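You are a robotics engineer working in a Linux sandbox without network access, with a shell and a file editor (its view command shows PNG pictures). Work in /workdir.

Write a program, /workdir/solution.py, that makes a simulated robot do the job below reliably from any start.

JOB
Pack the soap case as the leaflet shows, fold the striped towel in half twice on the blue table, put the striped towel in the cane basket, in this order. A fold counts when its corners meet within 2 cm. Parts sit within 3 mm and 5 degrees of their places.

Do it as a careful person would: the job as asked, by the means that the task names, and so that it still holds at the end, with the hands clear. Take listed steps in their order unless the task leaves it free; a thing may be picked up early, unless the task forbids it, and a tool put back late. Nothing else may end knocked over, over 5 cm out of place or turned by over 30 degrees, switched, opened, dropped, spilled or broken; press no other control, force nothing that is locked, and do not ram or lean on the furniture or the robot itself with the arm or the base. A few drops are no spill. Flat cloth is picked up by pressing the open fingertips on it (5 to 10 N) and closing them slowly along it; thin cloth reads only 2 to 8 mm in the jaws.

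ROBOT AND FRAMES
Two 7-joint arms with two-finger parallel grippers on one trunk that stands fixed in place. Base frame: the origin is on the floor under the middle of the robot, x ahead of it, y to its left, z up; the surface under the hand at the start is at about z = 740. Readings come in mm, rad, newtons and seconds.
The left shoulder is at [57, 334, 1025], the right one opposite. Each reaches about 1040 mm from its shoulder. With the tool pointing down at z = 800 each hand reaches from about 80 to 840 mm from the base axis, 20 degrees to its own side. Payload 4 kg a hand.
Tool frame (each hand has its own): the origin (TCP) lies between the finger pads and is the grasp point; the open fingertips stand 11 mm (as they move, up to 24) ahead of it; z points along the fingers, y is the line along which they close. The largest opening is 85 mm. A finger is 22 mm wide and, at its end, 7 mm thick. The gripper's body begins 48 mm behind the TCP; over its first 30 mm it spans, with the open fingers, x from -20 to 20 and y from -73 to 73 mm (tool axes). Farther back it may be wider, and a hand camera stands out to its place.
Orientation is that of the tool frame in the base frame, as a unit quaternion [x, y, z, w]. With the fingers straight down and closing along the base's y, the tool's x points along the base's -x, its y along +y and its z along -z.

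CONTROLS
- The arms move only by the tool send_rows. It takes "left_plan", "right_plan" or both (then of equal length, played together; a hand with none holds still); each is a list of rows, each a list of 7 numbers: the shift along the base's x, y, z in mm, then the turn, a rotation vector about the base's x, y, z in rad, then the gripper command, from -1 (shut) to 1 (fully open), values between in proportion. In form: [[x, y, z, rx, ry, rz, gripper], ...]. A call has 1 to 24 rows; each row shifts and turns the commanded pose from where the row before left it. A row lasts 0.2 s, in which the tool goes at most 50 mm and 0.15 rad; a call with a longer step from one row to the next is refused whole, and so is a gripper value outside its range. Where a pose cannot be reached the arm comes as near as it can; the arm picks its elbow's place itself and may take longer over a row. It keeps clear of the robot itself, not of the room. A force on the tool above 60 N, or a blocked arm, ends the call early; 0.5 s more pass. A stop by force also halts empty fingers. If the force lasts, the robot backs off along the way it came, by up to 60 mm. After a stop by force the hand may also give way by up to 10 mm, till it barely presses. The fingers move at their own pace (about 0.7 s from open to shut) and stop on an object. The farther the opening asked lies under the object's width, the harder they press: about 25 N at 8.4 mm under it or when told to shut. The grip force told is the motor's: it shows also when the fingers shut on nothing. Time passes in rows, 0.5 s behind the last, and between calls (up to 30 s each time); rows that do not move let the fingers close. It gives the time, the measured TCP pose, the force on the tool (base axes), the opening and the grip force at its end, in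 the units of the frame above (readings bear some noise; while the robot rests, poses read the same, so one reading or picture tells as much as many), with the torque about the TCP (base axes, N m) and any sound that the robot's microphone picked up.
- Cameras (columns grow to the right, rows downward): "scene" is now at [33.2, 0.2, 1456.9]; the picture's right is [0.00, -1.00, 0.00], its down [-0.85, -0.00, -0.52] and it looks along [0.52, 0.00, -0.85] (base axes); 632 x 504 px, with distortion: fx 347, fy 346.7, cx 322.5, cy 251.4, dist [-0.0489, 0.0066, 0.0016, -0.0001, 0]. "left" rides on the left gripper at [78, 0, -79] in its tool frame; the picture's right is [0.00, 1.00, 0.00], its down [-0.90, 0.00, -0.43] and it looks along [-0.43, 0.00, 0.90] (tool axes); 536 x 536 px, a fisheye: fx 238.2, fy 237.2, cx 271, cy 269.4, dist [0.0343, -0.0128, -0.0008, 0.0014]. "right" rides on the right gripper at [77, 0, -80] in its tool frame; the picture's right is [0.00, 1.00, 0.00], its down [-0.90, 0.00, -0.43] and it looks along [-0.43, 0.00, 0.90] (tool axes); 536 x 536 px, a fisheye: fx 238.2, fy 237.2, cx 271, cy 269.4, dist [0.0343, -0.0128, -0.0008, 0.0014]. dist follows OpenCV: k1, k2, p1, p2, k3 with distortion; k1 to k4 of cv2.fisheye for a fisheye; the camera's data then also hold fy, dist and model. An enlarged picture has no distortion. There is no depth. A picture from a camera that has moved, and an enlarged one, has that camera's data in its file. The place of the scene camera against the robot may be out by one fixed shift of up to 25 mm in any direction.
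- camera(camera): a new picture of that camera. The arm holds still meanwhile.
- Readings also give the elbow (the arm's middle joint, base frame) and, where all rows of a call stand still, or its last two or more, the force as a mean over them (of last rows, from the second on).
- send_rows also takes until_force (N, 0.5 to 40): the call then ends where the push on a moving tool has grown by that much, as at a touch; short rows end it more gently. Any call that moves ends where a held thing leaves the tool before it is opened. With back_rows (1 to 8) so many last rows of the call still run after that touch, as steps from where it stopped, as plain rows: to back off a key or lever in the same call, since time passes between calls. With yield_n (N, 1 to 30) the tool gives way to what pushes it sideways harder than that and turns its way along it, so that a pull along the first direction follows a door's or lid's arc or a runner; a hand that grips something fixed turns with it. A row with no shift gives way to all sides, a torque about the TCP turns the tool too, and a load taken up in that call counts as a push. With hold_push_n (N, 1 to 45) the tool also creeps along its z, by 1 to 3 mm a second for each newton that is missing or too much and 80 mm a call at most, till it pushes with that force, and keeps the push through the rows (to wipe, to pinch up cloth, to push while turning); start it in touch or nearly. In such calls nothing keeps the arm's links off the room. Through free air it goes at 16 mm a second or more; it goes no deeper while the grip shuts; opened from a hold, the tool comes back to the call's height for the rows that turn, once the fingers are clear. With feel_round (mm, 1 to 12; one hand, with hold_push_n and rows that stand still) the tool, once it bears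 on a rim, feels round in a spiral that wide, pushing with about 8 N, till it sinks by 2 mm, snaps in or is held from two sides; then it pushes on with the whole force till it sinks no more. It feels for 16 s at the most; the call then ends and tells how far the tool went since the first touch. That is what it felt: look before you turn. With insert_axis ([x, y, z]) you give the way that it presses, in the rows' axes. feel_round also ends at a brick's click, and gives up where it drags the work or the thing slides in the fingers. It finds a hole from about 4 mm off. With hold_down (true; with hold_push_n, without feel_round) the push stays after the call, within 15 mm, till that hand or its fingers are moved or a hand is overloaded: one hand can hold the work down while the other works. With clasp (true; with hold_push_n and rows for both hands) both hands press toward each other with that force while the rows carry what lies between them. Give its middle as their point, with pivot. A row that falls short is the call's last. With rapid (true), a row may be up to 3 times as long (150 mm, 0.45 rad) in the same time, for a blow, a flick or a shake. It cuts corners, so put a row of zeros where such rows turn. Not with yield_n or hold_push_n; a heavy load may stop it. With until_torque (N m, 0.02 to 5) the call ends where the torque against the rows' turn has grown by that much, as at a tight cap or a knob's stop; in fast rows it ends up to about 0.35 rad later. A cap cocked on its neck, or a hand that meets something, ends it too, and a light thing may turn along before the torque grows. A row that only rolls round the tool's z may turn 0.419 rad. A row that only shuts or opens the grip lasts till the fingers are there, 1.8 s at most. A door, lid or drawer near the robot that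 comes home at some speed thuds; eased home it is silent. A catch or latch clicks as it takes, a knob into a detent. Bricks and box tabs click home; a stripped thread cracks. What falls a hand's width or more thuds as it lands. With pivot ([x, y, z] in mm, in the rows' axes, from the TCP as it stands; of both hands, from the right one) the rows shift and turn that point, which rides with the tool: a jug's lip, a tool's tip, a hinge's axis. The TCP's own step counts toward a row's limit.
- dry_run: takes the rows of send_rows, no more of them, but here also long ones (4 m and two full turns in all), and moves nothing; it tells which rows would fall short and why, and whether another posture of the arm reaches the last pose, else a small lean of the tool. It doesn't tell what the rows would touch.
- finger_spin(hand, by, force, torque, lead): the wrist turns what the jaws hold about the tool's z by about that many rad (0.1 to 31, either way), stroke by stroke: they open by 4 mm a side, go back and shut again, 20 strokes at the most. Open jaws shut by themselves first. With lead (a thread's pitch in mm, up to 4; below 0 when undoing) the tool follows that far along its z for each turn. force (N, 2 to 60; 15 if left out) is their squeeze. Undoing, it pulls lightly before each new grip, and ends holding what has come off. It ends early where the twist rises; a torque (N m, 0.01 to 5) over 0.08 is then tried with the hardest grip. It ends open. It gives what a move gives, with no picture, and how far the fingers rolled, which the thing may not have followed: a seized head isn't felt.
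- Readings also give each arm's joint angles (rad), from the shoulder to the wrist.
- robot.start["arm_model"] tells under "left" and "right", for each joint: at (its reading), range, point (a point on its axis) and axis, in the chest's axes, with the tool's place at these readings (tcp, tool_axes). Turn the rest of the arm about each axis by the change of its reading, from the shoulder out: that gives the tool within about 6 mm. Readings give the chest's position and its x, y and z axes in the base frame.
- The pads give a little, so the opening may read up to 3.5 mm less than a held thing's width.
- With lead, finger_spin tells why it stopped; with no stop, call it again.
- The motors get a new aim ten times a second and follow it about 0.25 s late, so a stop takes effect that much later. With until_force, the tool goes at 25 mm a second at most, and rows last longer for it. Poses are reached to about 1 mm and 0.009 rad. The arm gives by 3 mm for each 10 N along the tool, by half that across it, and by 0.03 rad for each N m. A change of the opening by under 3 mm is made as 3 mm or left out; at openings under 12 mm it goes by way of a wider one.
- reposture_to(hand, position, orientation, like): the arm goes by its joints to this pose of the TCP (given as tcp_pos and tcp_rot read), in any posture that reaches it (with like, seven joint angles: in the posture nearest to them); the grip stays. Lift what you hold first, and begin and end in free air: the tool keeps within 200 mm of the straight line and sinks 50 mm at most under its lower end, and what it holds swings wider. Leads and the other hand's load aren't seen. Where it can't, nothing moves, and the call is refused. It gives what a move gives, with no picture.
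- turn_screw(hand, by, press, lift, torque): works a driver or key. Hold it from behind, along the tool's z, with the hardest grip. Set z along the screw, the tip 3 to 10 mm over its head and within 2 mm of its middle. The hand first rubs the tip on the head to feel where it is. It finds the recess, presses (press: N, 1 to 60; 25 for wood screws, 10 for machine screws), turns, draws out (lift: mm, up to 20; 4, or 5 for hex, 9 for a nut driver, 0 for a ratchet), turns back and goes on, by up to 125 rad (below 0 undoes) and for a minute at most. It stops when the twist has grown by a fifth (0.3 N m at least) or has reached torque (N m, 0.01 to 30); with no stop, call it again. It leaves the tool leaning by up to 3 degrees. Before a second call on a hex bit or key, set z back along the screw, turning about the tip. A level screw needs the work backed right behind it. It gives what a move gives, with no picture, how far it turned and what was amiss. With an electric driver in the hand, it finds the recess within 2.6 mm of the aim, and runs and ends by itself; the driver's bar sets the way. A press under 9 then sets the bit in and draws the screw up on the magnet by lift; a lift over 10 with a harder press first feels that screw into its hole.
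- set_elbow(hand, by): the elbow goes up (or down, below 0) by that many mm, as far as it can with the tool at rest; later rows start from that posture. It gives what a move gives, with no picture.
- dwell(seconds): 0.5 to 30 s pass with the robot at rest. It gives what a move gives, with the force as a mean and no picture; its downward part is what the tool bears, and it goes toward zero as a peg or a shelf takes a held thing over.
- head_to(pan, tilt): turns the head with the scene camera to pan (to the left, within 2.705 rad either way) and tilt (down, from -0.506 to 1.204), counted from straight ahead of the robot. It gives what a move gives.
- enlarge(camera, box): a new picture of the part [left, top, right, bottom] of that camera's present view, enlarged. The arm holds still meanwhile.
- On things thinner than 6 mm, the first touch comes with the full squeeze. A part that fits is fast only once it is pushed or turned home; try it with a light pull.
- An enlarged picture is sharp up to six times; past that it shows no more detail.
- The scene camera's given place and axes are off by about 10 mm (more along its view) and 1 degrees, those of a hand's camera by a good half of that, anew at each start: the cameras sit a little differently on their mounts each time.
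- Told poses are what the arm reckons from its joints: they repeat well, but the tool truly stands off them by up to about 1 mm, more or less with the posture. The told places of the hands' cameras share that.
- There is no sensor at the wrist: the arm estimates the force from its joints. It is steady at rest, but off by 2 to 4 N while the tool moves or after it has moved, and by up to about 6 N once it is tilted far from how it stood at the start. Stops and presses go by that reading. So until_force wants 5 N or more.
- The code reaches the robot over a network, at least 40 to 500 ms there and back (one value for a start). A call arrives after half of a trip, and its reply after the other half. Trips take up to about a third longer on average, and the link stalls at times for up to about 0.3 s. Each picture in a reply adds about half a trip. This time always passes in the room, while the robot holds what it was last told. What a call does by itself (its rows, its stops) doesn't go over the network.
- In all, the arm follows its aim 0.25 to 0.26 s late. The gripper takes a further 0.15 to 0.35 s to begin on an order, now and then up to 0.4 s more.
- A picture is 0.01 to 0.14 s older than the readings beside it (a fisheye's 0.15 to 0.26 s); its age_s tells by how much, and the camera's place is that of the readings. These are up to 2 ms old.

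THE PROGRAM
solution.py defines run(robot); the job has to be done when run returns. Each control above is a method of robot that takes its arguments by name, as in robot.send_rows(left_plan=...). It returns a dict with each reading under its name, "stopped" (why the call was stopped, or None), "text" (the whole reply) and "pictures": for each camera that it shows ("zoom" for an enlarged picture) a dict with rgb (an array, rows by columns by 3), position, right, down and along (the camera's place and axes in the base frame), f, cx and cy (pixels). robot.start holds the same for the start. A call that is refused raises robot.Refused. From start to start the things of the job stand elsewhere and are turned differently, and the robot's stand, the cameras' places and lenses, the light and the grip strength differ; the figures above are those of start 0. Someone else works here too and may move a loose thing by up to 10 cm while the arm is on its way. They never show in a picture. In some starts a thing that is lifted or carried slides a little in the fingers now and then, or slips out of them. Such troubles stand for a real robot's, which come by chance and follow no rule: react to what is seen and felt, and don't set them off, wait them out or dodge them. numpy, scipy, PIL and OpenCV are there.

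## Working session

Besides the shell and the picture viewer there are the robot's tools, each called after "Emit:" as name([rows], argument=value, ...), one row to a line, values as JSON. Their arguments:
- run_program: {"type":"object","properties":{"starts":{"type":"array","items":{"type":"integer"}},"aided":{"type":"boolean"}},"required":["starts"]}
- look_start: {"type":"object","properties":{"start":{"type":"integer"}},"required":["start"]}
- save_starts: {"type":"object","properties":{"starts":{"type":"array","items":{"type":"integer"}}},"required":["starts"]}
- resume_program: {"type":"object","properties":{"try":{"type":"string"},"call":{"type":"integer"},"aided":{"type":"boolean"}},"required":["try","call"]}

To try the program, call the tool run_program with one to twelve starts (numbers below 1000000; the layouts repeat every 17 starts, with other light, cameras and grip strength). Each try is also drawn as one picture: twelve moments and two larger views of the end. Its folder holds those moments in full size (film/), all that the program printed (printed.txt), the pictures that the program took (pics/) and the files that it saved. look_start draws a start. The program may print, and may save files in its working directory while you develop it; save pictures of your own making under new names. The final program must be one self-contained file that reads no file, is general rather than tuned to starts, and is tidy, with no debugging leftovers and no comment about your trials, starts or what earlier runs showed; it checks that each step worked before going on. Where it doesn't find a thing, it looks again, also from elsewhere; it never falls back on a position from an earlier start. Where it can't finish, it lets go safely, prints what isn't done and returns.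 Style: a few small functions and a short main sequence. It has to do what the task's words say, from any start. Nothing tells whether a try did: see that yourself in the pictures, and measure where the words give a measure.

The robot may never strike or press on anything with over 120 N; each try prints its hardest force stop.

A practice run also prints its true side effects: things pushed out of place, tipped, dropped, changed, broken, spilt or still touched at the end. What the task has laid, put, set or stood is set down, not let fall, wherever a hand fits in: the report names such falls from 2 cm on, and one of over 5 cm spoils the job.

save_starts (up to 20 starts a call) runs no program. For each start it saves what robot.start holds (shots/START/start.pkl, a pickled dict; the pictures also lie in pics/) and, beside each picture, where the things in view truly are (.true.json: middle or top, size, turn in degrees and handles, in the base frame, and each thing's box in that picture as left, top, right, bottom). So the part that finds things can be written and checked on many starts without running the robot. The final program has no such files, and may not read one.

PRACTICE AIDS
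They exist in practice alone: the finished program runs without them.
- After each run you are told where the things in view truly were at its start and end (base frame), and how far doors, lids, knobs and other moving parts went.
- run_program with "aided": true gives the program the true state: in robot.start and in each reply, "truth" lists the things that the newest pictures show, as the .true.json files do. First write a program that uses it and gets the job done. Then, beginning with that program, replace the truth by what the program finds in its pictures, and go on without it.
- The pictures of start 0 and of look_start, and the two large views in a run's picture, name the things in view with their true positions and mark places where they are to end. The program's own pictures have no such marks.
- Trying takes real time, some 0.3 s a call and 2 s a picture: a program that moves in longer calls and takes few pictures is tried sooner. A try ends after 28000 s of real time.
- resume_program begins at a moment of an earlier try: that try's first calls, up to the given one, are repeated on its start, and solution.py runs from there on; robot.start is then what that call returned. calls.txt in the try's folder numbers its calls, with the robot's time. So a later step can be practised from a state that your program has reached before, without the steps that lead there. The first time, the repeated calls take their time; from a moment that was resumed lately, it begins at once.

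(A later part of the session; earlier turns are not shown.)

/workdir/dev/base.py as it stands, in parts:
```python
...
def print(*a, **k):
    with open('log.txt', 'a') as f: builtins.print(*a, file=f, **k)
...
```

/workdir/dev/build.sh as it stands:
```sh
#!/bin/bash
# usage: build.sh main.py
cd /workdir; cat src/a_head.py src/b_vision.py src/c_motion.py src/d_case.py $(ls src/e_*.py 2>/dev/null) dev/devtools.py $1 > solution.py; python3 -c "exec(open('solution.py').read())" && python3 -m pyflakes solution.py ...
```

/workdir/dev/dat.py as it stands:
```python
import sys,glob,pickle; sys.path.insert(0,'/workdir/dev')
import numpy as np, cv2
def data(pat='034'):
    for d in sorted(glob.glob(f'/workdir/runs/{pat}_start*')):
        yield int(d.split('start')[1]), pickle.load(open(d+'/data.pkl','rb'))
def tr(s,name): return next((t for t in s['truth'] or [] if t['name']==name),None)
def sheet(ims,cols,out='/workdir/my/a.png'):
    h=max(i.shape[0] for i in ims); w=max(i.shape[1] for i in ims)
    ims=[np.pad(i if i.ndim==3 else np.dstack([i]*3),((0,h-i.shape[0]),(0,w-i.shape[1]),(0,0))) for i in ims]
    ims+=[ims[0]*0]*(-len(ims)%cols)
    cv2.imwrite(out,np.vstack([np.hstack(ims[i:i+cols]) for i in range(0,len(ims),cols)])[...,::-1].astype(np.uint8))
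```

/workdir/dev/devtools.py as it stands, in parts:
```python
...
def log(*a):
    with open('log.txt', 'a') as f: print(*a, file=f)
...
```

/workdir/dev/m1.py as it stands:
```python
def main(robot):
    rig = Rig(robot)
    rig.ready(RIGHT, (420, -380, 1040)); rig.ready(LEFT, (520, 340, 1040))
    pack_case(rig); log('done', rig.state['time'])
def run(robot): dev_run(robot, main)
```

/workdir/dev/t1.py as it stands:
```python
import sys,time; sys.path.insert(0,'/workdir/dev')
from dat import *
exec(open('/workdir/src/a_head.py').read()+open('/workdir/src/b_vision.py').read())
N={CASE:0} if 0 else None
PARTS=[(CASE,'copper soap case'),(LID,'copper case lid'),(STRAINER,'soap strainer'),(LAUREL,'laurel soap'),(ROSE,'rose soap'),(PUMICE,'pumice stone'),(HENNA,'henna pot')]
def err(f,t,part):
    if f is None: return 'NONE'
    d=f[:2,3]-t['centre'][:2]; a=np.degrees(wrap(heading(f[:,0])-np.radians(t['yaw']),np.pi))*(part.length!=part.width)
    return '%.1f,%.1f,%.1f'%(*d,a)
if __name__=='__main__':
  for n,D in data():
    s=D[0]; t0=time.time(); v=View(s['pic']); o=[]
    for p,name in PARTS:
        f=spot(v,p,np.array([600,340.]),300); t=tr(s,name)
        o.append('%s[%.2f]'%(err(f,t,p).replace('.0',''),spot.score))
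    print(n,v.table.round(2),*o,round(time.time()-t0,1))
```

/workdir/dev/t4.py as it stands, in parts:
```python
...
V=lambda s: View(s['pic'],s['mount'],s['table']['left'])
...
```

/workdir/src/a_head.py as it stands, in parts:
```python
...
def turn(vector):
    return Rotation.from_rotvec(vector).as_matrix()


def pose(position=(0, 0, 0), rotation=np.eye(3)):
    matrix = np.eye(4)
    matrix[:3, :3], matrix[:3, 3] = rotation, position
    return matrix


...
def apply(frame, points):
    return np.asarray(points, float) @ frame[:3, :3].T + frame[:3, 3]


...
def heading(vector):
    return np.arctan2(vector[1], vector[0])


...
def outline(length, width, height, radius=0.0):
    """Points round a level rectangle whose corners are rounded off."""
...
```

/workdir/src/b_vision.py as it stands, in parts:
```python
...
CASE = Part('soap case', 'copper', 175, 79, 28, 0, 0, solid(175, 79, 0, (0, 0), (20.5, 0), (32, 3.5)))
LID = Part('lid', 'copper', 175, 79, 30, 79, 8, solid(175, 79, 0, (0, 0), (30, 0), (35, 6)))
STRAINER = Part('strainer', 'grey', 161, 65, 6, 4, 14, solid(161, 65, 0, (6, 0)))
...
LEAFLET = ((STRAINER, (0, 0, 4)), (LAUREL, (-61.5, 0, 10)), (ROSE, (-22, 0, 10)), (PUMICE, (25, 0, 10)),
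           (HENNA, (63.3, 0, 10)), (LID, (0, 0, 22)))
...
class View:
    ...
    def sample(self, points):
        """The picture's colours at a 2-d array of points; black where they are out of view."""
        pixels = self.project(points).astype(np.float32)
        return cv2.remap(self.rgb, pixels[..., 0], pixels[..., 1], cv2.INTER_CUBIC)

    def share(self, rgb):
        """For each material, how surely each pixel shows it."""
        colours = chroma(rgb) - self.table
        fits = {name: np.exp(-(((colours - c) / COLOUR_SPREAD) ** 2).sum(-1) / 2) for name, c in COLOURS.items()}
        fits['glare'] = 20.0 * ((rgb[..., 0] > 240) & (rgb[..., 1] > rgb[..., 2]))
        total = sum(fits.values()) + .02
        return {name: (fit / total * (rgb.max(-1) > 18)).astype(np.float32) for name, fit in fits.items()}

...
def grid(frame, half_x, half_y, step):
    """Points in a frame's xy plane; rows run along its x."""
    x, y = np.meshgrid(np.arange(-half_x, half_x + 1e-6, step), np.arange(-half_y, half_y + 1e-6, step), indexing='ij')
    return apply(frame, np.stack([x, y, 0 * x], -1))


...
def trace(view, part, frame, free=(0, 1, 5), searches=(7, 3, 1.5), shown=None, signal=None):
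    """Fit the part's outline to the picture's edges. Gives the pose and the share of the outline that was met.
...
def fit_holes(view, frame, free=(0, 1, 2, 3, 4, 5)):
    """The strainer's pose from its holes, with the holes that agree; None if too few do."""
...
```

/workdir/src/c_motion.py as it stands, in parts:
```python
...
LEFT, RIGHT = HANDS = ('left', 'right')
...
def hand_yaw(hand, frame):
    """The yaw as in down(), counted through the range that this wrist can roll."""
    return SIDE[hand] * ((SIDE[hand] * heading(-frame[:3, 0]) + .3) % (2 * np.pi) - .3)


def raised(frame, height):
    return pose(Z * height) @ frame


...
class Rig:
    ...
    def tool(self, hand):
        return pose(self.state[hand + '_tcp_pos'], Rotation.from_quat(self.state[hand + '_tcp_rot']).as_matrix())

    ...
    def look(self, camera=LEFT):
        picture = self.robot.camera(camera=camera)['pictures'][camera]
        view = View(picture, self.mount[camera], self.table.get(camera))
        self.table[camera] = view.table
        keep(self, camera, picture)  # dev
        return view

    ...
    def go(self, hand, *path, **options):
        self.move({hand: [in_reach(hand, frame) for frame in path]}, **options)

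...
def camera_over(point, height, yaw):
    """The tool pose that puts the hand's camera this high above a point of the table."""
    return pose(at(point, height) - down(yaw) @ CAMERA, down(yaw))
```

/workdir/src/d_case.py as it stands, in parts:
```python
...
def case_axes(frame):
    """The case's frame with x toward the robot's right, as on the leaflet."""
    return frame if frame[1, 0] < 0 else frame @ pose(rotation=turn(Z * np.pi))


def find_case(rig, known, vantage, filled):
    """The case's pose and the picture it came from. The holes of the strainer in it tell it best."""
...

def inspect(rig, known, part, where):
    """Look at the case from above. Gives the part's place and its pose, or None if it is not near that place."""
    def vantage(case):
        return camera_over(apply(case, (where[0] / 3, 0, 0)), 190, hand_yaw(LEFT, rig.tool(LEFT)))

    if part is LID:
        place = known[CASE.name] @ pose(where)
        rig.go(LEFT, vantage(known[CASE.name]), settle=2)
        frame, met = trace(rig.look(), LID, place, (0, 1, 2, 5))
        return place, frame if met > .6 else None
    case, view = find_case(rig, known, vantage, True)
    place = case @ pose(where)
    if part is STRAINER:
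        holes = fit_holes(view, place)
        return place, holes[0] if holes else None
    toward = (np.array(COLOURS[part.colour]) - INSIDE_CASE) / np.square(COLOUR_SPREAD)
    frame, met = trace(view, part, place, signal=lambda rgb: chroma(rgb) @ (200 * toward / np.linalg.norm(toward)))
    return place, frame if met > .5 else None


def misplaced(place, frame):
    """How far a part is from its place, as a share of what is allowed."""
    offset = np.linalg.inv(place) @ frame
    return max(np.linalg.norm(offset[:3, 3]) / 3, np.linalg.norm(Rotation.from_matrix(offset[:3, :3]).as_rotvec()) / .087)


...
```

```bash
cd /workdir && cat dev/base.py dev/e3.py
```

```text
import numpy as np, cv2
from scipy.spatial.transform import Rotation as Rot

DOWN = np.diag([-1.0, 1.0, -1.0])
def down(yaw): return Rot.from_euler('z', yaw).as_matrix() @ DOWN

class Bot:
    def __init__(s, robot):
        s.r = robot; s.last = robot.start
        s.grip = {h: robot.start[h+'_opening']/42.5-1 if robot.start[h+'_opening']<84 else 1.0 for h in ('left','right')}
    def pos(s, h): return np.array(s.last[h+'_tcp_pos'], float)
    def rot(s, h): return Rot.from_quat(s.last[h+'_tcp_rot']).as_matrix()
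    def send(s, **kw):
        s.last = s.r.send_rows(**kw); return s.last
    def move(s, h, p=None, R=None, grip=None, step=45, settle=1, **kw):
        d = np.zeros(3) if p is None else np.array(p, float)-s.pos(h)
        w = np.zeros(3) if R is None else Rot.from_matrix(R @ s.rot(h).T).as_rotvec()
        if grip is not None: s.grip[h] = grip
        n = int(max(1, np.ceil(np.linalg.norm(d)/step), np.ceil(np.linalg.norm(w)/0.14)))
        rows = [[*(d/n), *(w/n), s.grip[h]]]*n + [[0]*6+[s.grip[h]]]*settle
        rows = [[float(x) for x in r] for r in rows]
        for i in range(0, len(rows), 24):
            r = s.send(**{h+'_plan': rows[i:i+24]}, **kw)
            if r['stopped']: break
        return r

class View:
    def __init__(s, p):
        s.rgb = p.get('rgb'); s.C = np.array(p['position'], float)
        M = np.array([p['right'], p['down'], p['along']], float).T
        U, _, Vt = np.linalg.svd(M); s.R = U @ Vt
        s.f = np.array([p['f'], p.get('fy', p['f'])]); s.c = np.array([p['cx'], p['cy']])
        s.model = p.get('model'); s.dist = np.array(p.get('dist', [0]*5), float)
    def project(s, P):
        q = (np.asarray(P, float)-s.C) @ s.R
        if s.model == 'fisheye':
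            r = np.hypot(q[..., 0], q[..., 1]); t = np.arctan2(r, q[..., 2]); k = s.dist
            td = t*(1+k[0]*t**2+k[1]*t**4+k[2]*t**6+k[3]*t**8)
            return q[..., :2]*(td/np.maximum(r, 1e-9))[..., None]*s.f+s.c
        x, y = q[..., 0]/q[..., 2], q[..., 1]/q[..., 2]
        if s.model:
            k1, k2, p1, p2, k3 = s.dist; r2 = x*x+y*y; g = 1+k1*r2+k2*r2**2+k3*r2**3
            x, y = x*g+2*p1*x*y+p2*(r2+2*x*x), y*g+p1*(r2+2*y*y)+2*p2*x*y
        return np.stack([x, y], -1)*s.f+s.c
    def ray(s, uv):
        n = (np.asarray(uv, float)-s.c)/s.f
        if s.model == 'fisheye':
            td = np.maximum(np.hypot(n[..., 0], n[..., 1]), 1e-9); t = td.copy(); k = s.dist
            for _ in range(8): t = td/(1+k[0]*t**2+k[1]*t**4+k[2]*t**6+k[3]*t**8)
            d = np.concatenate([n*(np.sin(t)/td)[..., None], np.cos(t)[..., None]], -1)
        else:
            if s.model: n = cv2.undistortPoints(n.reshape(-1, 1, 2), np.eye(3), s.dist).reshape(n.shape)
            d = np.concatenate([n, np.ones(n.shape[:-1]+(1,))], -1)
        return d @ s.R.T
    def on_plane(s, uv, z):
        d = s.ray(uv); return s.C+d*((z-s.C[2])/d[..., 2])[..., None]

def zoom(robot, v, cam, P, half):
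    u = v.project(P)
    return robot.enlarge(camera=cam, box=[int(round(x)) for x in (u[0]-half, u[1]-half, u[0]+half, u[1]+half)])

def truth(b, name, cam='scene'):
    r = b.r.camera(camera=cam)
    return next((t for t in r['truth'] if t['name'] == name), None)
def op(mm): return float(np.clip(mm/42.5-1, -1, 1))
def go(b, tg, step=45, settle=1, rstep=0.14, **kw):
    """tg: hand -> list of (p,R,grip) waypoints"""
    cur = {h: (b.pos(h), b.rot(h)) for h in tg}; plans = {h: [] for h in tg}
    for k in range(len(next(iter(tg.values())))):
        dw = {}
        for h in tg:
            p, R, g = tg[h][k]; p = cur[h][0] if p is None else np.array(p, float); R = cur[h][1] if R is None else R
            dw[h] = (p-cur[h][0], Rot.from_matrix(R @ cur[h][1].T).as_rotvec()); cur[h] = (p, R)
            if g is not None: b.grip[h] = g
        n = int(max(max(1, np.ceil(np.linalg.norm(d)/step), np.ceil(np.linalg.norm(w)/rstep)) for d, w in dw.values()))
        for h, (d, w) in dw.items(): plans[h] += [[*(d/n).tolist(), *(w/n).tolist(), b.grip[h]]]*n
    for h in tg: plans[h] += [[0]*6+[b.grip[h]]]*settle
    for i in range(0, len(plans[h]), 24):
        r = b.send(**{h+'_plan': p[i:i+24] for h, p in plans.items()}, **kw)
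        if r['stopped']: print('STOP', r['stopped'][:90]); break
    return r
def show(b, tag, hs=('left', 'right')):
    r = b.last
    print(tag, r['time'], (r['stopped'] or '')[:60], *[f"| {h[0]} z{r[h+'_tcp_pos'][2]} o{r[h+'_opening']} g{r[h+'_grip_force']}" for h in hs])
def start_no():
    import os, re
    return os.getcwd()
def corners(b):
    t = truth(b, 'striped towel'); c = np.array(t['own_corners'])
    print('   corners', c.astype(int).tolist(), 'top', t['top_z'], 'open', t['lies_open']); return c
H=('left','right'); Z=np.array([0,0,1.])
at=lambda p,z:np.array([p[0],p[1],z])
import builtins, os
def print(*a, **k):
    with open('log.txt', 'a') as f: builtins.print(*a, file=f, **k)
START = int(os.getcwd().split('start')[-1].split('_')[0]) if 'start' in os.getcwd() else 0
LIKE = [-0.36, 0.37, -0.6, 1.62, 0.22, 1.21, 1.29]
SG = {'left': 1, 'right': -1}
def home(b):
    for h in H:
        b.last = b.r.reposture_to(hand=h, position=[480, 300*SG[h], 1000], orientation=Rot.from_matrix(down(SG[h]*np.pi/2)).as_quat().tolist(), like=LIKE)

def unit(v): v=np.array([v[0],v[1],0.]); return v/np.linalg.norm(v)
def ang(v): return np.arctan2(v[1],v[0])
def tilt(d, a):
    """fingers lean to point along horizontal d"""
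    return Rot.from_rotvec(np.cross(d, Z)*a).as_matrix()
def pinch(b, P, R, o, F=7, n=10):
    hs = list(P)
    tip = lambda h, z: at(P[h], z)-R[h][:, 2]*22
    go(b, {h: [(tip(h, 840), R[h], op(o)), (tip(h, 752), None, None)] for h in hs})
    b.send(**{h+'_plan': [[0]*6+[op(o)]]*8 for h in hs}, hold_push_n=F); show(b, 'touch', hs)
    b.send(**{h+'_plan': [[0]*6+[op(x)] for x in list(np.linspace(o, 0, n))+[0, 0]] for h in hs}, hold_push_n=F)
    for h in hs: b.grip[h] = -1
    show(b, 'pinch', hs)
def lay(b, P, R, d, L, lean=0.35, over=1.15, zend=749, rel=40, z0=740):
    hs = list(P); top = z0+L+12
    ss = np.linspace(0, 1, 9)[1:]
    def pose(h, s):
        Q = tilt(-d, lean*s) @ R[h]
        return at(P[h]+d*L*over*s, top+(zend-top)*s)-Q[:, 2]*24, Q, None
    go(b, {h: [pose(h, s) for s in ss] for h in hs}, step=25); show(b, 'laid', hs)
    corners(b); b.r.camera(camera=hs[-1])
    go(b, {h: [(None, None, op(rel))] for h in hs}, settle=3)
    go(b, {h: [(b.pos(h)+d*30+Z*15, None, None), (b.pos(h)+d*20+Z*110, R[h], None)] for h in hs}, step=25)
    c = corners(b); b.r.camera(camera=hs[-1]); return c
def hang(b, P, R, L):
    hs = list(P)
    go(b, {h: [(b.pos(h)+Z*60, None, None), (at(P[h], 740+L+12)-R[h][:, 2]*24, R[h], None)] for h in hs}, step=20, settle=3); show(b, 'lift', hs)
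    corners(b); b.r.camera(camera=hs[-1])
def spread(c): return round(max(np.linalg.norm(p-q) for p in c for q in c))
class Abort(Exception): pass
def run(robot):
    try: main(robot)
    except Abort: pass
def arrive(b, hs, want, tag):
    for h in hs:
        e = np.linalg.norm(b.pos(h)-want[h])
        if e > 12:
            print('   SHORT', tag, h, round(e), b.pos(h), b.last[h+'_joint angles']); raise Abort()
def go2(b, tg, tag='', **kw):
    r = go(b, tg, **kw)
    if r['stopped'] and 'left the tool' in r['stopped']:
        r = go(b, {h: [tg[h][-1]] for h in tg}, **kw)
    w = {h: [p for p, _, _ in tg[h] if p is not None] for h in tg}
    arrive(b, [h for h in w if w[h]], {h: w[h][-1] for h in w if w[h]}, tag)
    return r
def tipto(P, z, R, k=22): return at(P, z)-R[:, 2]*k
def cs(b, tag, pic=None):
    t = truth(b, 'striped towel'); c = np.array(t['own_corners'])
    print('  ', tag, *['%d,%d,%d' % (p[0], p[1], p[2]-741) for p in c], 'top', int(t['top_z']-741), 'open', t['lies_open'], 'spread', spread(c))
    if pic: b.r.camera(camera=pic)
    return c
def hover(b, P, R, o, z=752):
    go2(b, {h: [(tipto(P[h], 830, R[h]), R[h], op(o[h] if isinstance(o, dict) else o)), (tipto(P[h], z[h] if isinstance(z, dict) else z, R[h]), None, None)] for h in P}, 'hover')
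def press_close(b, hs, o, F=7, n=10):
    b.send(**{h+'_plan': [[0]*6+[op(o)]]*8 for h in hs}, hold_push_n=F)
    b.send(**{h+'_plan': [[0]*6+[op(x)] for x in list(np.linspace(o, 0, n))+[0, 0]] for h in hs}, hold_push_n=F)
    for h in hs: b.grip[h] = -1
    show(b, 'pinch', hs)
def lift(b, P, R, L, shift=np.zeros(3), z0=740):
    go2(b, {h: [(b.pos(h)+Z*30, None, None)] for h in P}, 'lift0', step=15, settle=0)
    go2(b, {h: [(tipto(P[h], z0+L+5, R[h], 24), R[h], None)] for h in P}, 'lift', step=20, settle=2)
    if np.linalg.norm(shift) > 0:
        go2(b, {h: [(tipto(P[h]+shift, z0+L+5, R[h], 24), R[h], None)] for h in P}, 'shift', step=20, settle=3)
    show(b, 'hang', list(P)); return {h: P[h]+shift for h in P}
def lay2(b, P, R, d, L, lean=0.35, over=1.15, zend=749, rel=40, z0=740):
    hs = list(P); top = z0+L+5
    def pose(h, s):
        Q = tilt(-d, lean*s) @ R[h]
        return tipto(P[h]+d*L*over*s, top+(zend-top)*s, Q, 24), Q, None
    go2(b, {h: [pose(h, s) for s in np.linspace(0, 1, 9)[1:]] for h in hs}, 'lay', step=25)
    cs(b, 'laid')
    go(b, {h: [(None, None, op(rel))] for h in hs}, settle=3)
    go2(b, {h: [(b.pos(h)+d*30+Z*15, None, None), (b.pos(h)+d*10+Z*130, R[h], None)] for h in hs}, 'up', step=25)
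def rz(a): return Rot.from_euler('z', a).as_matrix()
def liftrot(b, P, R, L, a, C2):
    C = np.mean([P[h] for h in P], 0); C = at(C, 0); C2 = at(C2, 0)
    go2(b, {h: [(b.pos(h)+Z*30, None, None)] for h in P}, 'lift0', step=15, settle=0)
    def pose(h, s, z):
        Q = rz(a*s) @ R[h]; return tipto(C+(C2-C)*s+rz(a*s) @ (at(P[h], 0)-C), z, Q, 24), Q, None
    go2(b, {h: [pose(h, s, 740+(L+5)*z) for s, z in [(0, .5), (.25, .7), (.5, .85), (.75, .95), (1, 1)]] for h in P}, 'liftrot', step=20, rstep=.08, settle=3)
    show(b, 'hang', list(P))
    return {h: C2+rz(a) @ (at(P[h], 0)-C) for h in P}, {h: rz(a) @ R[h] for h in P}
def lay3(b, P, R, d, L, lean=0.35, zend=749, z0=740, drag=25):
    """hanging length L below the fingertips; graze first"""
    hs = list(P)
    path = [(0, L+12), (25, L-2), (55, L-20)]+[(55+(L-55+30+drag)*s, (L-20)+(zend-z0-L+20)*s) for s in np.linspace(0, 1, 7)[1:]]
    def pose(h, x, z):
        Q = tilt(-d, lean*x/path[-1][0]) @ R[h]; return tipto(P[h]+d*x, z0+z, Q, 24), Q, None
    go2(b, {h: [pose(h, x, z) for x, z in path] for h in hs}, 'lay', step=20)
def leave(b, hs, R, d, rel=40):
    go(b, {h: [(None, None, op(rel))] for h in hs}, settle=3)
    go2(b, {h: [(b.pos(h)+d*30+Z*15, None, None), (b.pos(h)+d*10+Z*130, R[h], None)] for h in hs}, 'up', step=25)
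def slide_grip(b, hs, o0, o1, d, F=7, n=10, touch=True):
    """change the opening, shifting by d * half the change in closing"""
    if touch: b.send(**{h+'_plan': [[0]*6+[op(o0)]]*8 for h in hs}, hold_push_n=F)
    s = (np.array(d, float)*(o0-o1)/2/n).tolist()
    b.send(**{h+'_plan': [s+[0, 0, 0, op(x)] for x in np.linspace(o0, o1, n+1)[1:]]+[[0]*6+[op(o1)]]*2 for h in hs}, hold_push_n=F)
    for h in hs: b.grip[h] = op(o1)
    show(b, 'grip', hs)
def foldA(b, robot, xend=400):
    T = {t['name']: t for t in robot.start['truth']}; c = np.array(T['striped towel']['own_corners'])
    nl, nr, fr, fl = c
    ey = unit(nl+fl-nr-fr); ex = np.cross(ey, Z); yaw = ang(ex)
    R = {'left': down(yaw+np.pi/2), 'right': down(yaw-np.pi/2)}
    P = {'left': (fl+nl)/2-ey*28, 'right': (fr+nr)/2+ey*28}
    hover(b, P, R, 60); press_close(b, H, 60)
    P = lift(b, P, R, 120, ex*(xend+165-c[:, 0].mean())); cs(b, 'hang1')
    lay3(b, P, R, -ex, 109); leave(b, H, R, -ex); c = cs(b, 'FOLD1')
    print('   pairs', np.linalg.norm(c[0]-c[3]).round(), np.linalg.norm(c[1]-c[2]).round())
    return c, ex, ey, yaw
def pinch2(b, hs, o, F=7, d=(0, 0, 0), step=6):
    b.send(**{h+'_plan': [[0]*6+[op(o)]]*8 for h in hs}, hold_push_n=F)
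    os_ = list(np.linspace(o, 15, int(round((o-15)/step))+1))+[0]
    rows = [(np.array(d, float)*(p-max(q, 4))/2).tolist()+[0, 0, 0, op(q)] for p, q in zip(os_, os_[1:])]+[[0]*6+[-1]]*3
    b.send(**{h+'_plan': rows for h in hs}, hold_push_n=F)
    for h in hs: b.grip[h] = -1
    show(b, 'pinch', hs)
def foldA(b, robot, xend=590, inset=15, F=7, o=60, off=0):
    T = {t['name']: t for t in robot.start['truth']}; c = np.array(T['striped towel']['own_corners'])
    nl, nr, fr, fl = c
    ey = unit(nl+fl-nr-fr); ex = np.cross(ey, Z); yaw = ang(ex)
    R = {'left': down(yaw+np.pi/2), 'right': down(yaw-np.pi/2)}
    P = {'left': (fl+nl)/2-ey*(inset+6)+ex*off, 'right': (fr+nr)/2+ey*(inset-6)+ex*off}
    hover(b, P, R, o); pinch2(b, H, o, F)
    P = lift(b, P, R, 132, ex*(xend-175-c[:, 0].mean())); cs(b, 'hang1')
    lay3(b, P, R, ex, 120); leave(b, H, R, ex); c = cs(b, 'FOLD1')
    print('   pairs', (c[3]-c[0])[:2], (c[2]-c[1])[:2])
    return c, ex, ey, yaw
def liftrot2(b, P, R, L, a, C2, prof=((0, .3), (.05, .55), (.15, .8), (.3, 1), (.5, 1), (.75, 1), (1, 1))):
    C = np.mean([P[h] for h in P], 0); C = at(C, 0); C2 = at(C2, 0)
    go2(b, {h: [(b.pos(h)+Z*30, None, None)] for h in P}, 'lift0', step=15, settle=0)
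    def pose(h, s, z):
        Q = rz(a*s) @ R[h]; return tipto(C+(C2-C)*s+rz(a*s) @ (at(P[h], 0)-C), z, Q, 24), Q, None
    go2(b, {h: [pose(h, s, 740+(L+5)*z) for s, z in prof] for h in P}, 'liftrot', step=20, rstep=.1, settle=3)
    show(b, 'hang', list(P))
    return {h: C2+rz(a) @ (at(P[h], 0)-C) for h in P}, {h: rz(a) @ R[h] for h in P}
def foldB(b, robot, c, ex, ey, yaw, hx=-4, tx=128, o=50, F=7, off=-6, L=180, zend=751, drag=25, lean=.35):
    M=c.mean(0)+ey*off
    R={'left':tilt(ex,.1)@down(yaw+np.pi),'right':tilt(-ex,.1)@down(yaw-np.pi)}
    P={'left':M+ex*hx,'right':M+ex*tx}
    go(b,{'left':[(at(P['left']+ey*130,880),down(yaw+2.4),None),(None,R['left'],None)],'right':[(at(P['right']-ey*130,880),down(yaw-2.4),None),(None,R['right'],None)]})
    hover(b,P,R,o); pinch2(b,H,o,F); cs(b,'pinched','left')
    P,R=liftrot2(b,P,R,200,-np.pi/2-yaw,[430,-80]); cs(b,'hang2','left')
    ex=np.array([1.,0,0]); lay3(b,P,R,ex,L,zend=zend,drag=drag,lean=lean); leave(b,H,R,ex); c=cs(b,'FOLD2','left')
    return c
def foldB(b, robot, c, ex, ey, yaw, hx=-4, tx=128, o=50, F=7, oh=-6, ot=-6, L=180, zend=751, drag=25, lean=.2):
    M=c.mean(0)
    R={'left':tilt(ex,.1)@down(yaw+np.pi),'right':tilt(-ex,.1)@down(yaw-np.pi)}
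    P={'left':M+ex*hx+ey*oh,'right':M+ex*tx+ey*ot}
    go(b,{'left':[(at(P['left']+ey*130,880),down(yaw+2.4),None),(None,R['left'],None)],'right':[(at(P['right']-ey*130,880),down(yaw-2.4),None),(None,R['right'],None)]})
    hover(b,P,R,o); pinch2(b,H,o,F); cs(b,'pinched','left')
    P,R=liftrot2(b,P,R,200,-np.pi/2-yaw,[410,-30]); cs(b,'hang2','left')
    ex=np.array([1.,0,0]); lay3(b,P,R,ex,L,zend=zend,drag=drag,lean=lean); leave(b,H,R,ex); c=cs(b,'FOLD2','left')
    return c
def press(b, hs, rows, F):
    """rows with hold_push, continuing after spurious stops"""
    import re
    while rows:
        r = b.send(**{h+'_plan': rows[:24] for h in hs}, hold_push_n=F); n = 24
        if r['stopped']:
            m = re.search(r'row (\d+)', r['stopped']); n = int(m.group(1)) if m else 24
            if 'left the tool' not in r['stopped']: print('STOP', r['stopped'][:80]); return
        rows = rows[n:]
def pinch2(b, hs, o, F=7, d=(0, 0, 0), step=6):
    press(b, hs, [[0]*6+[op(o)]]*8, F)
    os_ = list(np.linspace(o, 15, int(round((o-15)/step))+1))+[0]
    rows = [(np.array(d, float)*(p-max(q, 4))/2).tolist()+[0, 0, 0, op(q)] for p, q in zip(os_, os_[1:])]+[[0]*6+[-1]]*3
    press(b, hs, rows, F)
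    for h in hs: b.grip[h] = -1
    show(b, 'pinch', hs)
def jog(b, h, E, d, push, yaw, o=70, F=6):
    """outer finger's face starts at E and moves by push along d; the inner one stays"""
    R = {h: down(yaw)}; A = at(E, 0)+d*o/2
    hover(b, {h: A}, R, o, z=748)
    press(b, [h], [[0]*6+[op(o)]]*6, F); n = int(np.ceil(push/5))
    press(b, [h], [(d*push/n/2).tolist()+[0, 0, 0, op(x)] for x in np.linspace(o, o-push, n+1)[1:]]+[[0]*6+[op(o-push)]]*3, F)
    b.grip[h] = op(o-push); cs(b, 'pushed', h)
    go(b, {h: [(b.pos(h)+Z*8-d*4, None, op(o-push+8)), (b.pos(h)+Z*90, None, None)]}, step=15); return cs(b, 'free', h)
def foldA(b, robot, xend=590, inset=10, F=7, o=50, off=0, yend=None):
    T = {t['name']: t for t in robot.start['truth']}; c = np.array(T['striped towel']['own_corners'])
    nl, nr, fr, fl = c
    ey = unit(nl+fl-nr-fr); ex = np.cross(ey, Z); yaw = ang(ex)
    R = {'left': down(yaw+np.pi/2), 'right': down(yaw-np.pi/2)}
    P = {'left': (fl+nl)/2-ey*(inset+6)+ex*off, 'right': (fr+nr)/2+ey*(inset-6)+ex*off}
    hover(b, P, R, o); pinch2(b, H, o, F)
    P = lift(b, P, R, 132, ex*(xend-175-c[:, 0].mean())+ey*(0 if yend is None else yend-c[:, 1].mean()))
    lay3(b, P, R, ex, 120); leave(b, H, R, ex); c = cs(b, 'FOLD1')
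    return c, ex, ey, yaw
def drag(b, h, A, d, yaw, o=50, F=3):
    R = {h: down(yaw)}; hover(b, {h: at(A, 0)}, R, o, z=756)
    press(b, [h], [[0]*6+[op(o)]]*8, F); n = int(np.ceil(np.linalg.norm(d)/4)); z=b.pos(h)[2]
    press(b, [h], [(np.array(d)/n).tolist()+[0, 0, 0, op(o)]]*n+[[0]*6+[op(o)]]*2, F); cs(b, f'dragged z{z} {b.pos(h)[2]}')
    go(b, {h: [(b.pos(h)+Z*70, None, None)]}, step=15); return cs(b, 'free', h)
def run(robot):
    try: main(robot)
    except Abort: pass
    robot.head_to(pan=2.6, tilt=-.4)
def rel(b, tag, d=np.array([1.,0,0])):
    t = truth(b, 'striped towel'); c = np.array(t['own_corners']); m = c.mean(0); e = np.cross(Z, d)
    print('  ', tag, ' '.join('%s(%d,%d,%d)' % (n, round((p-m)@d), round((p-m)@e), p[2]-741) for n, p in zip(('NL','NR','FR','FL'), c)), 'at %d,%d'%tuple(m[:2]), 'top', int(t['top_z']-741), 'S', spread(c)); return c
def path(b, P, R, d, pts, lean=0., step=20, tiltz=0, tag='lay'):
    def pose(h, x, z, tz=0):
        Q = tilt(-d, lean*x/pts[-1][0]) @ R[h]; return tipto(P[h]+d*x, 740+z+(tz if h=='left' else -tz)/2, Q, 24), Q, None
    go2(b, {h: [pose(h, *p) for p in pts] for h in P}, tag, step=step)
def hangB(b, robot, c, ex, ey, yaw, hx=-12, tx=128, o=50, F=7, oh=-6, ot=-6):
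    M=c.mean(0)
    R={'left':tilt(ex,.1)@down(yaw+np.pi),'right':tilt(-ex,.1)@down(yaw-np.pi)}
    P={'left':M+ex*hx+ey*oh,'right':M+ex*tx+ey*ot}
    go(b,{'left':[(at(P['left']+ey*130,880),down(yaw+2.4),None),(None,R['left'],None)],'right':[(at(P['right']-ey*130,880),down(yaw-2.4),None),(None,R['right'],None)]})
    hover(b,P,R,o); pinch2(b,H,o,F); cs(b,'pinched','left')
    P,R=liftrot2(b,P,R,200,-np.pi/2-yaw,[420,-30]); rel(b,'hang2'); robot.camera(camera='left')
    return P,R
def transfer(b, robot, E, o=56, out=6, F=8, sl=1, lean=.2):
    X=np.array([1.,0,0]); h='right'; R={h:down(-np.pi/2)}
    hover(b,{h:at(E,0)-X*(o/2-out)},R,o); pinch2(b,[h],o,F,-X*sl); rel(b,'grasp'); robot.camera(camera=h)
    P={h:b.pos(h)}
    path(b,P,R,-X,[(0,20),(15,60),(60,130),(110,200),(120,240)]); show(b,'hang3',[h]); rel(b,'hang3'); robot.camera(camera='left')
    t=truth(b,'hamam basket') or next(t for t in robot.start['truth'] if t['name']=='hamam basket')
    C=at(t['top'],0); a=np.radians(t['yaw']+90); d=rz(a)@X; R={h:rz(a)@R[h]}
    go2(b,{h:[(tipto(C-d*175,1000,R[h],24),R[h],None)]},'over',step=25,settle=3)
    path(b,{h:C},R,d,[(-175,150),(50,80),(105,16)],lean); rel(b,'inbasket',d); robot.camera(camera=h)
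    go(b,{h:[(None,None,op(36))]},settle=3); go(b,{h:[(b.pos(h)+d*10+Z*50,None,None),(b.pos(h)-d*60+Z*150,R[h],None)]},step=20)
    rel(b,'END',d); robot.camera(camera=h)
def firm(b, hs):
    for k in range(3):
        if all(b.last[h+'_grip_force'] > 14 for h in hs): break
        b.send(**{h+'_plan': [[0, 0, 1, 0, 0, 0, -1]]+[[0]*6+[-1]]*4 for h in hs}); show(b, 'firm', hs)
def hangB(b, robot, c, ex, ey, yaw, gap=1.5, lh=0., o=44, F=7, oh=0, tx=122, ot=-6, lt=.2, seq=0, ow=50):
    M=c.mean(0); Nh=(c[0]+c[1])/2+ex*3.5; Fs=(c[2]+c[3])/2+ey*2.5
    A=ex*(Nh@ex-gap-11)+ey*(Fs@ey+oh)
    R={'left':tilt(ex,lh)@down(yaw+np.pi-.06),'right':tilt(-ex,lt)@down(yaw-np.pi)}
    P={'left':A,'right':M+ex*tx+ey*ot}
    go(b,{'left':[(at(P['left']+ey*130,880),down(yaw+2.4),None),(None,R['left'],None)],'right':[(at(P['right']-ey*130,880),down(yaw-2.4),None),(None,R['right'],None)]})
    if seq==0:
        hover(b,P,R,o); pinch2(b,H,o,F)
    else:
        hover(b,P,R,{'left':o,'right':ow},{'left':752,'right':790}); pinch2(b,['left'],o,F)
        go2(b,{'right':[(tipto(P['right'],752,R['right']),None,None)]}); pinch2(b,['right'],ow,F)
    firm(b,H); robot.camera(camera='left')
    P,R=liftrot2(b,P,R,200,-np.pi/2-yaw,[420,-30]); rel(b,'hang2'); robot.camera(camera='left')
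    return P,R
def run(robot):
    try: main(robot)
    except Abort: pass
def shift(b, dl, dr=None, step=10, settle=1):
    dr = dl if dr is None else dr
    go2(b, {'left': [(b.pos('left')+dl, None, None)], 'right': [(b.pos('right')+dr, None, None)]}, 'shift', step=step, settle=settle)
def path2(b, P, R, d, pts, step=20):
    """pts: (x, z, side, lean)"""
    e = np.cross(Z, d)
    def pose(h, x, z, y, lean):
        Q = tilt(-d, lean) @ R[h]; return tipto(P[h]+d*x+e*y, 740+z, Q, 24), Q, None
    go2(b, {h: [pose(h, *p) for p in pts] for h in P}, 'lay', step=step)
def hangB(b, robot, c, ex, ey, yaw, gap=2.5, lh=-.02, o=48, F=7, oh=0, tx=122, ot=-6, lt=.2, ds=0):
    M=c.mean(0); Nh=(c[0]+c[1])/2+ex*3.5; Fs=(c[2]+c[3])/2+ey*2.5
    A=ex*(Nh@ex-gap-11)+ey*(Fs@ey+oh)
    R={'left':tilt(ex,lh)@down(yaw+np.pi-.06),'right':tilt(-ex,lt)@down(yaw-np.pi)}
    P={'left':A,'right':M+ex*tx+ey*ot}
    go(b,{'left':[(at(P['left']+ey*130,880),down(yaw+2.4),None),(None,R['left'],None)],'right':[(at(P['right']-ey*130,880),down(yaw-2.4),None),(None,R['right'],None)]})
    hover(b,P,R,o); pinch2(b,H,o,F); firm(b,H)
    P['right']=P['right']+ex*ds
    P,R=liftrot2(b,P,R,200,-np.pi/2-yaw,[420,0]); rel(b,'hang2'); robot.camera(camera='left')
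    print('   force', b.last['left_contact_force'], b.last['right_contact_force'])
    return P,R
X=np.array([1.,0,0]); Y=np.array([0,1.,0])
def fold2(b, robot, c, ex, ey, yaw, **v):
    P,R=hangB(b,robot,c,ex,ey,yaw,**{**dict(lt=.25,ds=4,tx=127,oh=-.5),**v})
    path2(b,P,R,X,[(-95,205,0,0),(-95,130,0,0),(150,100,0,.2),(205,11,0,.25)])
    go(b, {h: [(None, None, op(36))] for h in H}, settle=3)
    go2(b, {h: [(b.pos(h)+X*10+Z*20, None, None), (b.pos(h)-X*20+Z*130, R[h], None)] for h in H}, 'up', step=25)
    return rel(b,'free')
def fence(b, h, E, d, yaw, o=50, stroke=15, F=7):
    """outer finger's face stays at E; the inner finger moves by stroke along d"""
    R={h:down(yaw)}; hover(b,{h:at(E,0)-d*o/2},R,o,z=756)
    press(b,[h],[[0]*6+[op(o)]]*9,F); n=int(np.ceil(stroke/4))
    press(b,[h],[(d*stroke/n/2).tolist()+[0,0,0,op(x)] for x in np.linspace(o,o-stroke,n+1)[1:]]+[[0]*6+[op(o-stroke)]]*3,F)
    b.grip[h]=op(o-stroke); b.r.camera(camera=h)
    go(b,{h:[(b.pos(h)+Z*15,None,None),(b.pos(h)+Z*90,None,None)]},step=15); c=rel(b,'fenced'); b.r.camera(camera=h); return c
def basket(b):
    t=truth(b,'hamam basket') or next(t for t in b.r.start['truth'] if t['name']=='hamam basket')
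    return at(t['top'],0), np.radians(t['yaw']+90)
def transfer2(b, robot, c, o=50, out=5, F=8, hz=60, along=95, sl=1):
    h='right'; m=c.mean(0); E=m+X*along-Y*128; R={h:down(-np.pi)}
    hover(b,{h:at(E,0)+Y*(o/2-out)},R,o,z=762); robot.camera(camera=h); pinch2(b,[h],o,F,Y*sl); firm(b,[h]); rel(b,'grasp'); robot.camera(camera=h)
    C,a=basket(b); d=-rz(a)@Y; Q=rz(a)@R[h]; p=b.pos(h)
    go2(b,{h:[(p+Z*20-Y*10,None,None),(tipto(C-d*150,740+hz,Q,24),Q,None),(tipto(C+d*40,740+hz,Q,24),Q,None),(tipto(C+d*72,757,Q,24),Q,None)]},'drag',step=15)
    rel(b,'inbasket'); robot.camera(camera=h)
    go(b,{h:[(b.pos(h)-d*8,None,op(36))]},settle=3); go(b,{h:[(b.pos(h)+Z*50,None,None),(b.pos(h)-d*60+Z*170,None,None)]},step=20)
    rel(b,'END'); print('   open', truth(b,'striped towel')['lies_open']); robot.camera(camera=h)
def main(robot):
    b=Bot(robot); home(b); V=START//17%12
    st,F=[(12,5),(18,5),(12,10),(18,10)][V%4]; cov=[4,7,10][V//4]
    t=dict(o=[44,56][V%2], hz=[52,70,100][V//2%3], F=[7,12][V//6])
    print('V',V,st,F,cov,t)
    c,ex,ey,yaw=foldA(b,robot,590)
    c=fold2(b,robot,c,ex,ey,yaw)
    go(b,{'right':[([520,-330,930],down(-np.pi),None)],'left':[(b.pos('left'),down(2.4),None)]})
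    E=X*(c[:,0].mean()+18)+Y*(c[:,1].max()-cov)
    c=fence(b,'left',E,Y,np.pi,50,st,F)
    go(b,{'left':[([480,300,950],down(1.6),None)]})
    transfer2(b,robot,c,**t)
```

```bash
cd /workdir/dev && cat > t7.py <<'E'
from t4 import *
ims=[]
for n,D in data('035'):
    ss=[s for s in D if s['notes'] and s['notes'][0][0]=='after']
    s=ss[-1] if len(ss)<6 else ss[4]
    v=V(s); case=case_axes(s['notes'][0][2])
    G=v.sample(grid(case@pose((0,0,40))@pose(rotation=turn(Z*np.pi/2)),50,100,.3))
    ims.append(G.clip(0,255)); print(n,len(ss),(v.frame[:3,3]-case[:3,3]).round())
sheet(ims,2)
E
python3 t7.py
```

```text
697 5 [  4.   1. 200.]
698 4 [  8.   5. 196.]
701 5 [ -7.   2. 185.]
709 5 [ -6.  -0. 190.]
```

View /workdir/my/a.png

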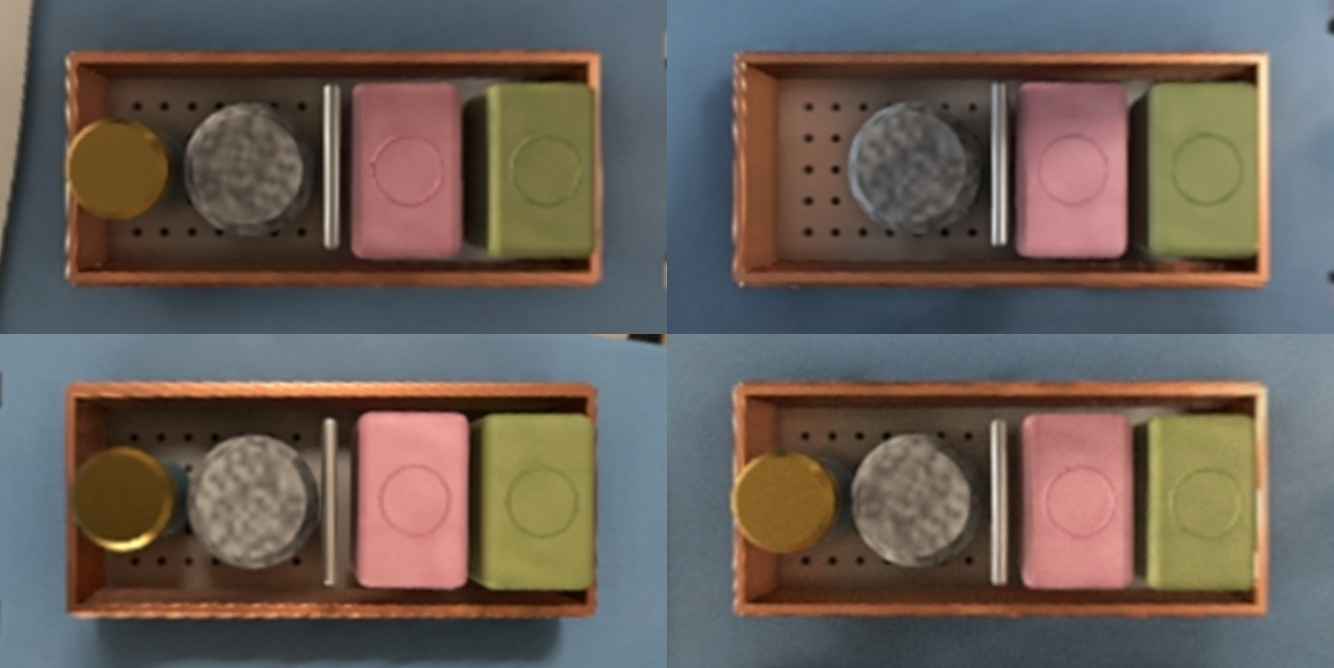

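```bash
cd /workdir/dev && cat > t8.py <<'E'
from t4 import *
def ring(v,f):
    best=None
    G=np.log(v.sample(grid(f@pose((0,0,34)),18,18,.25)).mean(-1)+8)
    E=abs(cv2.GaussianBlur(G,(0,0),2)-cv2.GaussianBlur(G,(0,0),5))
    y,x=np.mgrid[-50:51,-50:51]*.25; K=np.exp(-((np.hypot(x,y)-10.5)/.8)**2).astype(np.float32)
    S=cv2.matchTemplate(np.minimum(E,.03),K-K.mean(),cv2.TM_CCORR); i,j=np.unravel_index(S.argmax(),S.shape)
    return (np.array([i,j])-22)*.25
TOP={'laurel soap':(33,52,4,31),'rose soap':(33,52,4,31),'pumice stone':(37,37,18.5,31),'henna pot':(30,30,15,33)}
for n,D in data('035'):
    ss=[s for s in D if s['notes'] and s['notes'][0][0]=='after']
    for k,s in enumerate(ss[1:5],1):
        v=V(s); case=case_axes(s['notes'][0][2]); h=fit_holes(v,case@pose((0,0,4)),(0,1,5))
        if h: case=raised(h[0],-4)
        for p,w in LEAFLET[1:k+1][-2:]:
            place=case@pose(w); l,wd,r,z=TOP[p.name]
            q=p._replace(hull=outline(l,wd,z,r))
            o=[]
            for sig in (lambda c:-np.linalg.norm(c-np.median(c[:,:4],(0,1)),axis=-1), lambda c:-np.linalg.norm(c-c[:,:1],axis=-1)):
              for se in ((4,2,1.5),):
                f,m=trace(v,q,place,searches=se,signal=sig); d=np.linalg.inv(place)@f
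                o.append('%5.1f %5.1f %4.1f [%.2f]'%(*d[:2,3],np.degrees(heading(d[:,0])),m))
            c,t=tr(s,'copper soap case'),tr(s,TN[p.name])
            T=(turn(-Z*heading(place[:,0]))@(np.array(t['centre'])-c['centre']))[:2]-w[:2] if c and t else None
            print(n,k,p.name[:5],*o,'true',None if T is None else T.round(1),'ring',ring(v,place) if 'soap' in p.name else '')
E
python3 t8.py
```

```text
Traceback (most recent call last):
  File "/workdir/dev/t8.py", line 23, in <module>
    c,t=tr(s,'copper soap case'),tr(s,TN[p.name])
        ~~^^^^^^^^^^^^^^^^^^^^^^
  File "/workdir/dev/dat.py", line 6, in tr
    def tr(s,name): return next((t for t in s['truth'] or [] if t['name']==name),None)
                           ~~~~^^^^^^^^^^^^^^^^^^^^^^^^^^^^^^^^^^^^^^^^^^^^^^^^^^^^^^^
  File "/workdir/dev/dat.py", line 6, in <genexpr>
    def tr(s,name): return next((t for t in s['truth'] or [] if t['name']==name),None)
                                                                ~^^^^^^^^
TypeError: string indices must be integers, not 'str'
```

```bash
cd /workdir/dev && sed -i "s/^def tr(s,name): .*/def tr(s,name): return s['truth'].get(name) if isinstance(s['truth'],dict) else next((t for t in s['truth'] or [] if t['name']==name),None)/" dat.py && python3 t8.py
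```

```text
697 1 laure  -0.5   0.9 -0.5 [0.68]  -1.1   0.9 -0.1 [0.91] true [-0.6  1.1] ring [-1.25  1.25]
697 2 laure  -0.9   0.9 -0.1 [0.89]  -1.1   0.9  0.1 [0.94] true [-0.6  1. ] ring [-1.25  0.75]
697 2 rose   -0.2   0.9  0.3 [0.99]  -0.2   1.0  0.2 [0.99] true [-0.   0.4] ring [0.5 1. ]
697 3 rose    0.2   1.1  0.1 [0.96]   0.2   1.1  0.1 [0.96] true [-0.   0.5] ring [0.5 1. ]
697 3 pumic   2.4  -0.3 -0.0 [0.64]   2.5  -0.3 -0.0 [0.51] true [0.1 0.3] ring 
697 4 pumic   2.2  -0.5 -0.0 [0.64]   2.6  -0.4 -0.0 [0.47] true [0.1 0.3] ring 
697 4 henna   0.5   0.6 -0.0 [0.64]   0.5   0.6 -0.0 [0.65] true [0.9 0.7] ring 
698 1 laure   0.6   1.3 -0.1 [0.93]   0.6   1.3 -0.0 [0.93] true [ 1.4 -0.1] ring [1.  1.5]
698 2 laure   0.4   1.1  0.1 [0.93]   0.4   1.1  0.1 [0.93] true [ 1.4 -0.2] ring [1.   1.25]
698 2 rose    0.2   1.3 -0.5 [0.93]   0.5   1.2 -0.6 [0.93] true [0.9 0.5] ring [0.75 1.25]
698 3 rose    0.5   1.2 -0.2 [0.92]   0.6   1.1 -0.3 [0.92] true [0.9 0.5] ring [1.25 1.25]
698 3 pumic  -0.7   1.7 -0.0 [0.51]   3.1   1.5 -0.0 [0.48] true [ 1.1 -0.2] ring 
701 1 laure  -0.1   0.4 -0.4 [0.98]  -0.0   0.4 -0.4 [0.98] true [-0.3 -0.5] ring [0.   0.75]
701 2 laure  -0.1   0.4 -0.2 [0.98]  -0.1   0.4 -0.2 [0.97] true [-0.3 -0.5] ring [0.  0.5]
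701 2 rose   -2.4  -0.3 -0.6 [1.00]  -2.4  -0.2 -0.6 [1.00] true [-2.3 -0.3] ring [-2.25  0.  ]
701 3 rose   -2.3   0.1 -0.8 [1.00]  -2.3   0.1 -0.8 [1.00] true [-2.3 -0.2] ring [-2.25  0.25]
701 3 pumic   0.6  -0.3  0.0 [0.51]   0.5  -0.5  0.0 [0.50] true [-1.7  0.3] ring 
701 4 pumic   1.1  -0.9  0.0 [0.66]   1.0  -1.2  0.0 [0.61] true [-1.7  0.5] ring 
701 4 henna   0.7  -2.8  0.0 [0.52]   0.8  -2.7  0.0 [0.48] true [-1.6 -0.3] ring 
709 1 laure   1.6   0.3 -0.6 [0.86]   0.9   0.3 -0.4 [0.88] true [2.5 0.7] ring [1.  0.5]
709 2 laure   0.9   0.6 -0.9 [0.94]   0.7   0.6 -0.8 [0.91] true [2.5 0.8] ring [0.75 0.75]
709 2 rose   -1.6   0.0  0.0 [0.97]  -1.6   0.0  0.0 [0.97] true [-0.   0.1] ring [-1.5  0. ]
709 3 rose   -1.4   0.4 -0.7 [0.97]  -1.4   0.3 -0.7 [0.97] true [-0.   0.1] ring [-1.25  0.25]
709 3 pumic   2.0  -0.7  0.0 [0.64]   2.0  -0.9  0.0 [0.51] true [ 0.  -0.3] ring 
709 4 pumic   2.4  -0.6  0.0 [0.49]   2.6  -0.7  0.0 [0.50] true [ 0.  -0.1] ring 
709 4 henna  -0.4   0.4  0.0 [0.63]  -0.3   0.5  0.0 [0.62] true [0.8 0.2] ring 
```

```bash
cd /workdir && python3 - <<'E'
p='src/d_case.py'; s=open(p).read()
old=s[s.index("def inspect("):s.index("def misplaced(")]
new='''def inspect(rig, known, part, where):
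    """Look straight down on the part's place. Gives that place and the part's pose, or None if it is not there."""
    def vantage(case):
        return camera_over(apply(case, where), 190, hand_yaw(LEFT, rig.tool(LEFT)))

    if part is LID:
        place = known[CASE.name] @ pose(where)
        rig.go(LEFT, vantage(known[CASE.name]), settle=2)
        frame, met = trace(rig.look(), LID, place, (0, 1, 2, 5))
        return place, frame if met > .6 else None
    case, view = find_case(rig, known, vantage, True)
    place = case @ pose(where)
    if part is STRAINER:
        holes = fit_holes(view, place)
        return place, holes[0] if holes else None
    frame, met = trace(view, part, place, (0, 1, 2, 5), (5, 2.5, 1.5),
                       signal=lambda rgb: -np.linalg.norm(rgb - rgb[:, :1], axis=-1))
    top = view.sample(grid(raised(frame, part.top), 9, 9, 2))
    log('   top', round(met, 2), round((frame - place)[2, 3], 1), round((view.share(top)[part.colour] + view.share(top)['glare']).mean(), 2))  # dev
    there = met > .5 and np.mean(view.share(top)[part.colour] + view.share(top)['glare']) > .4
    return place, raised(frame, (place - frame)[2, 3]) if there else None


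'''
s=s.replace(old,new); open(p,'w').write(s)
E
dev/build.sh dev/m1.py; ls runs | tail -3
```

```text
035_start698
035_start701
035_start709
```

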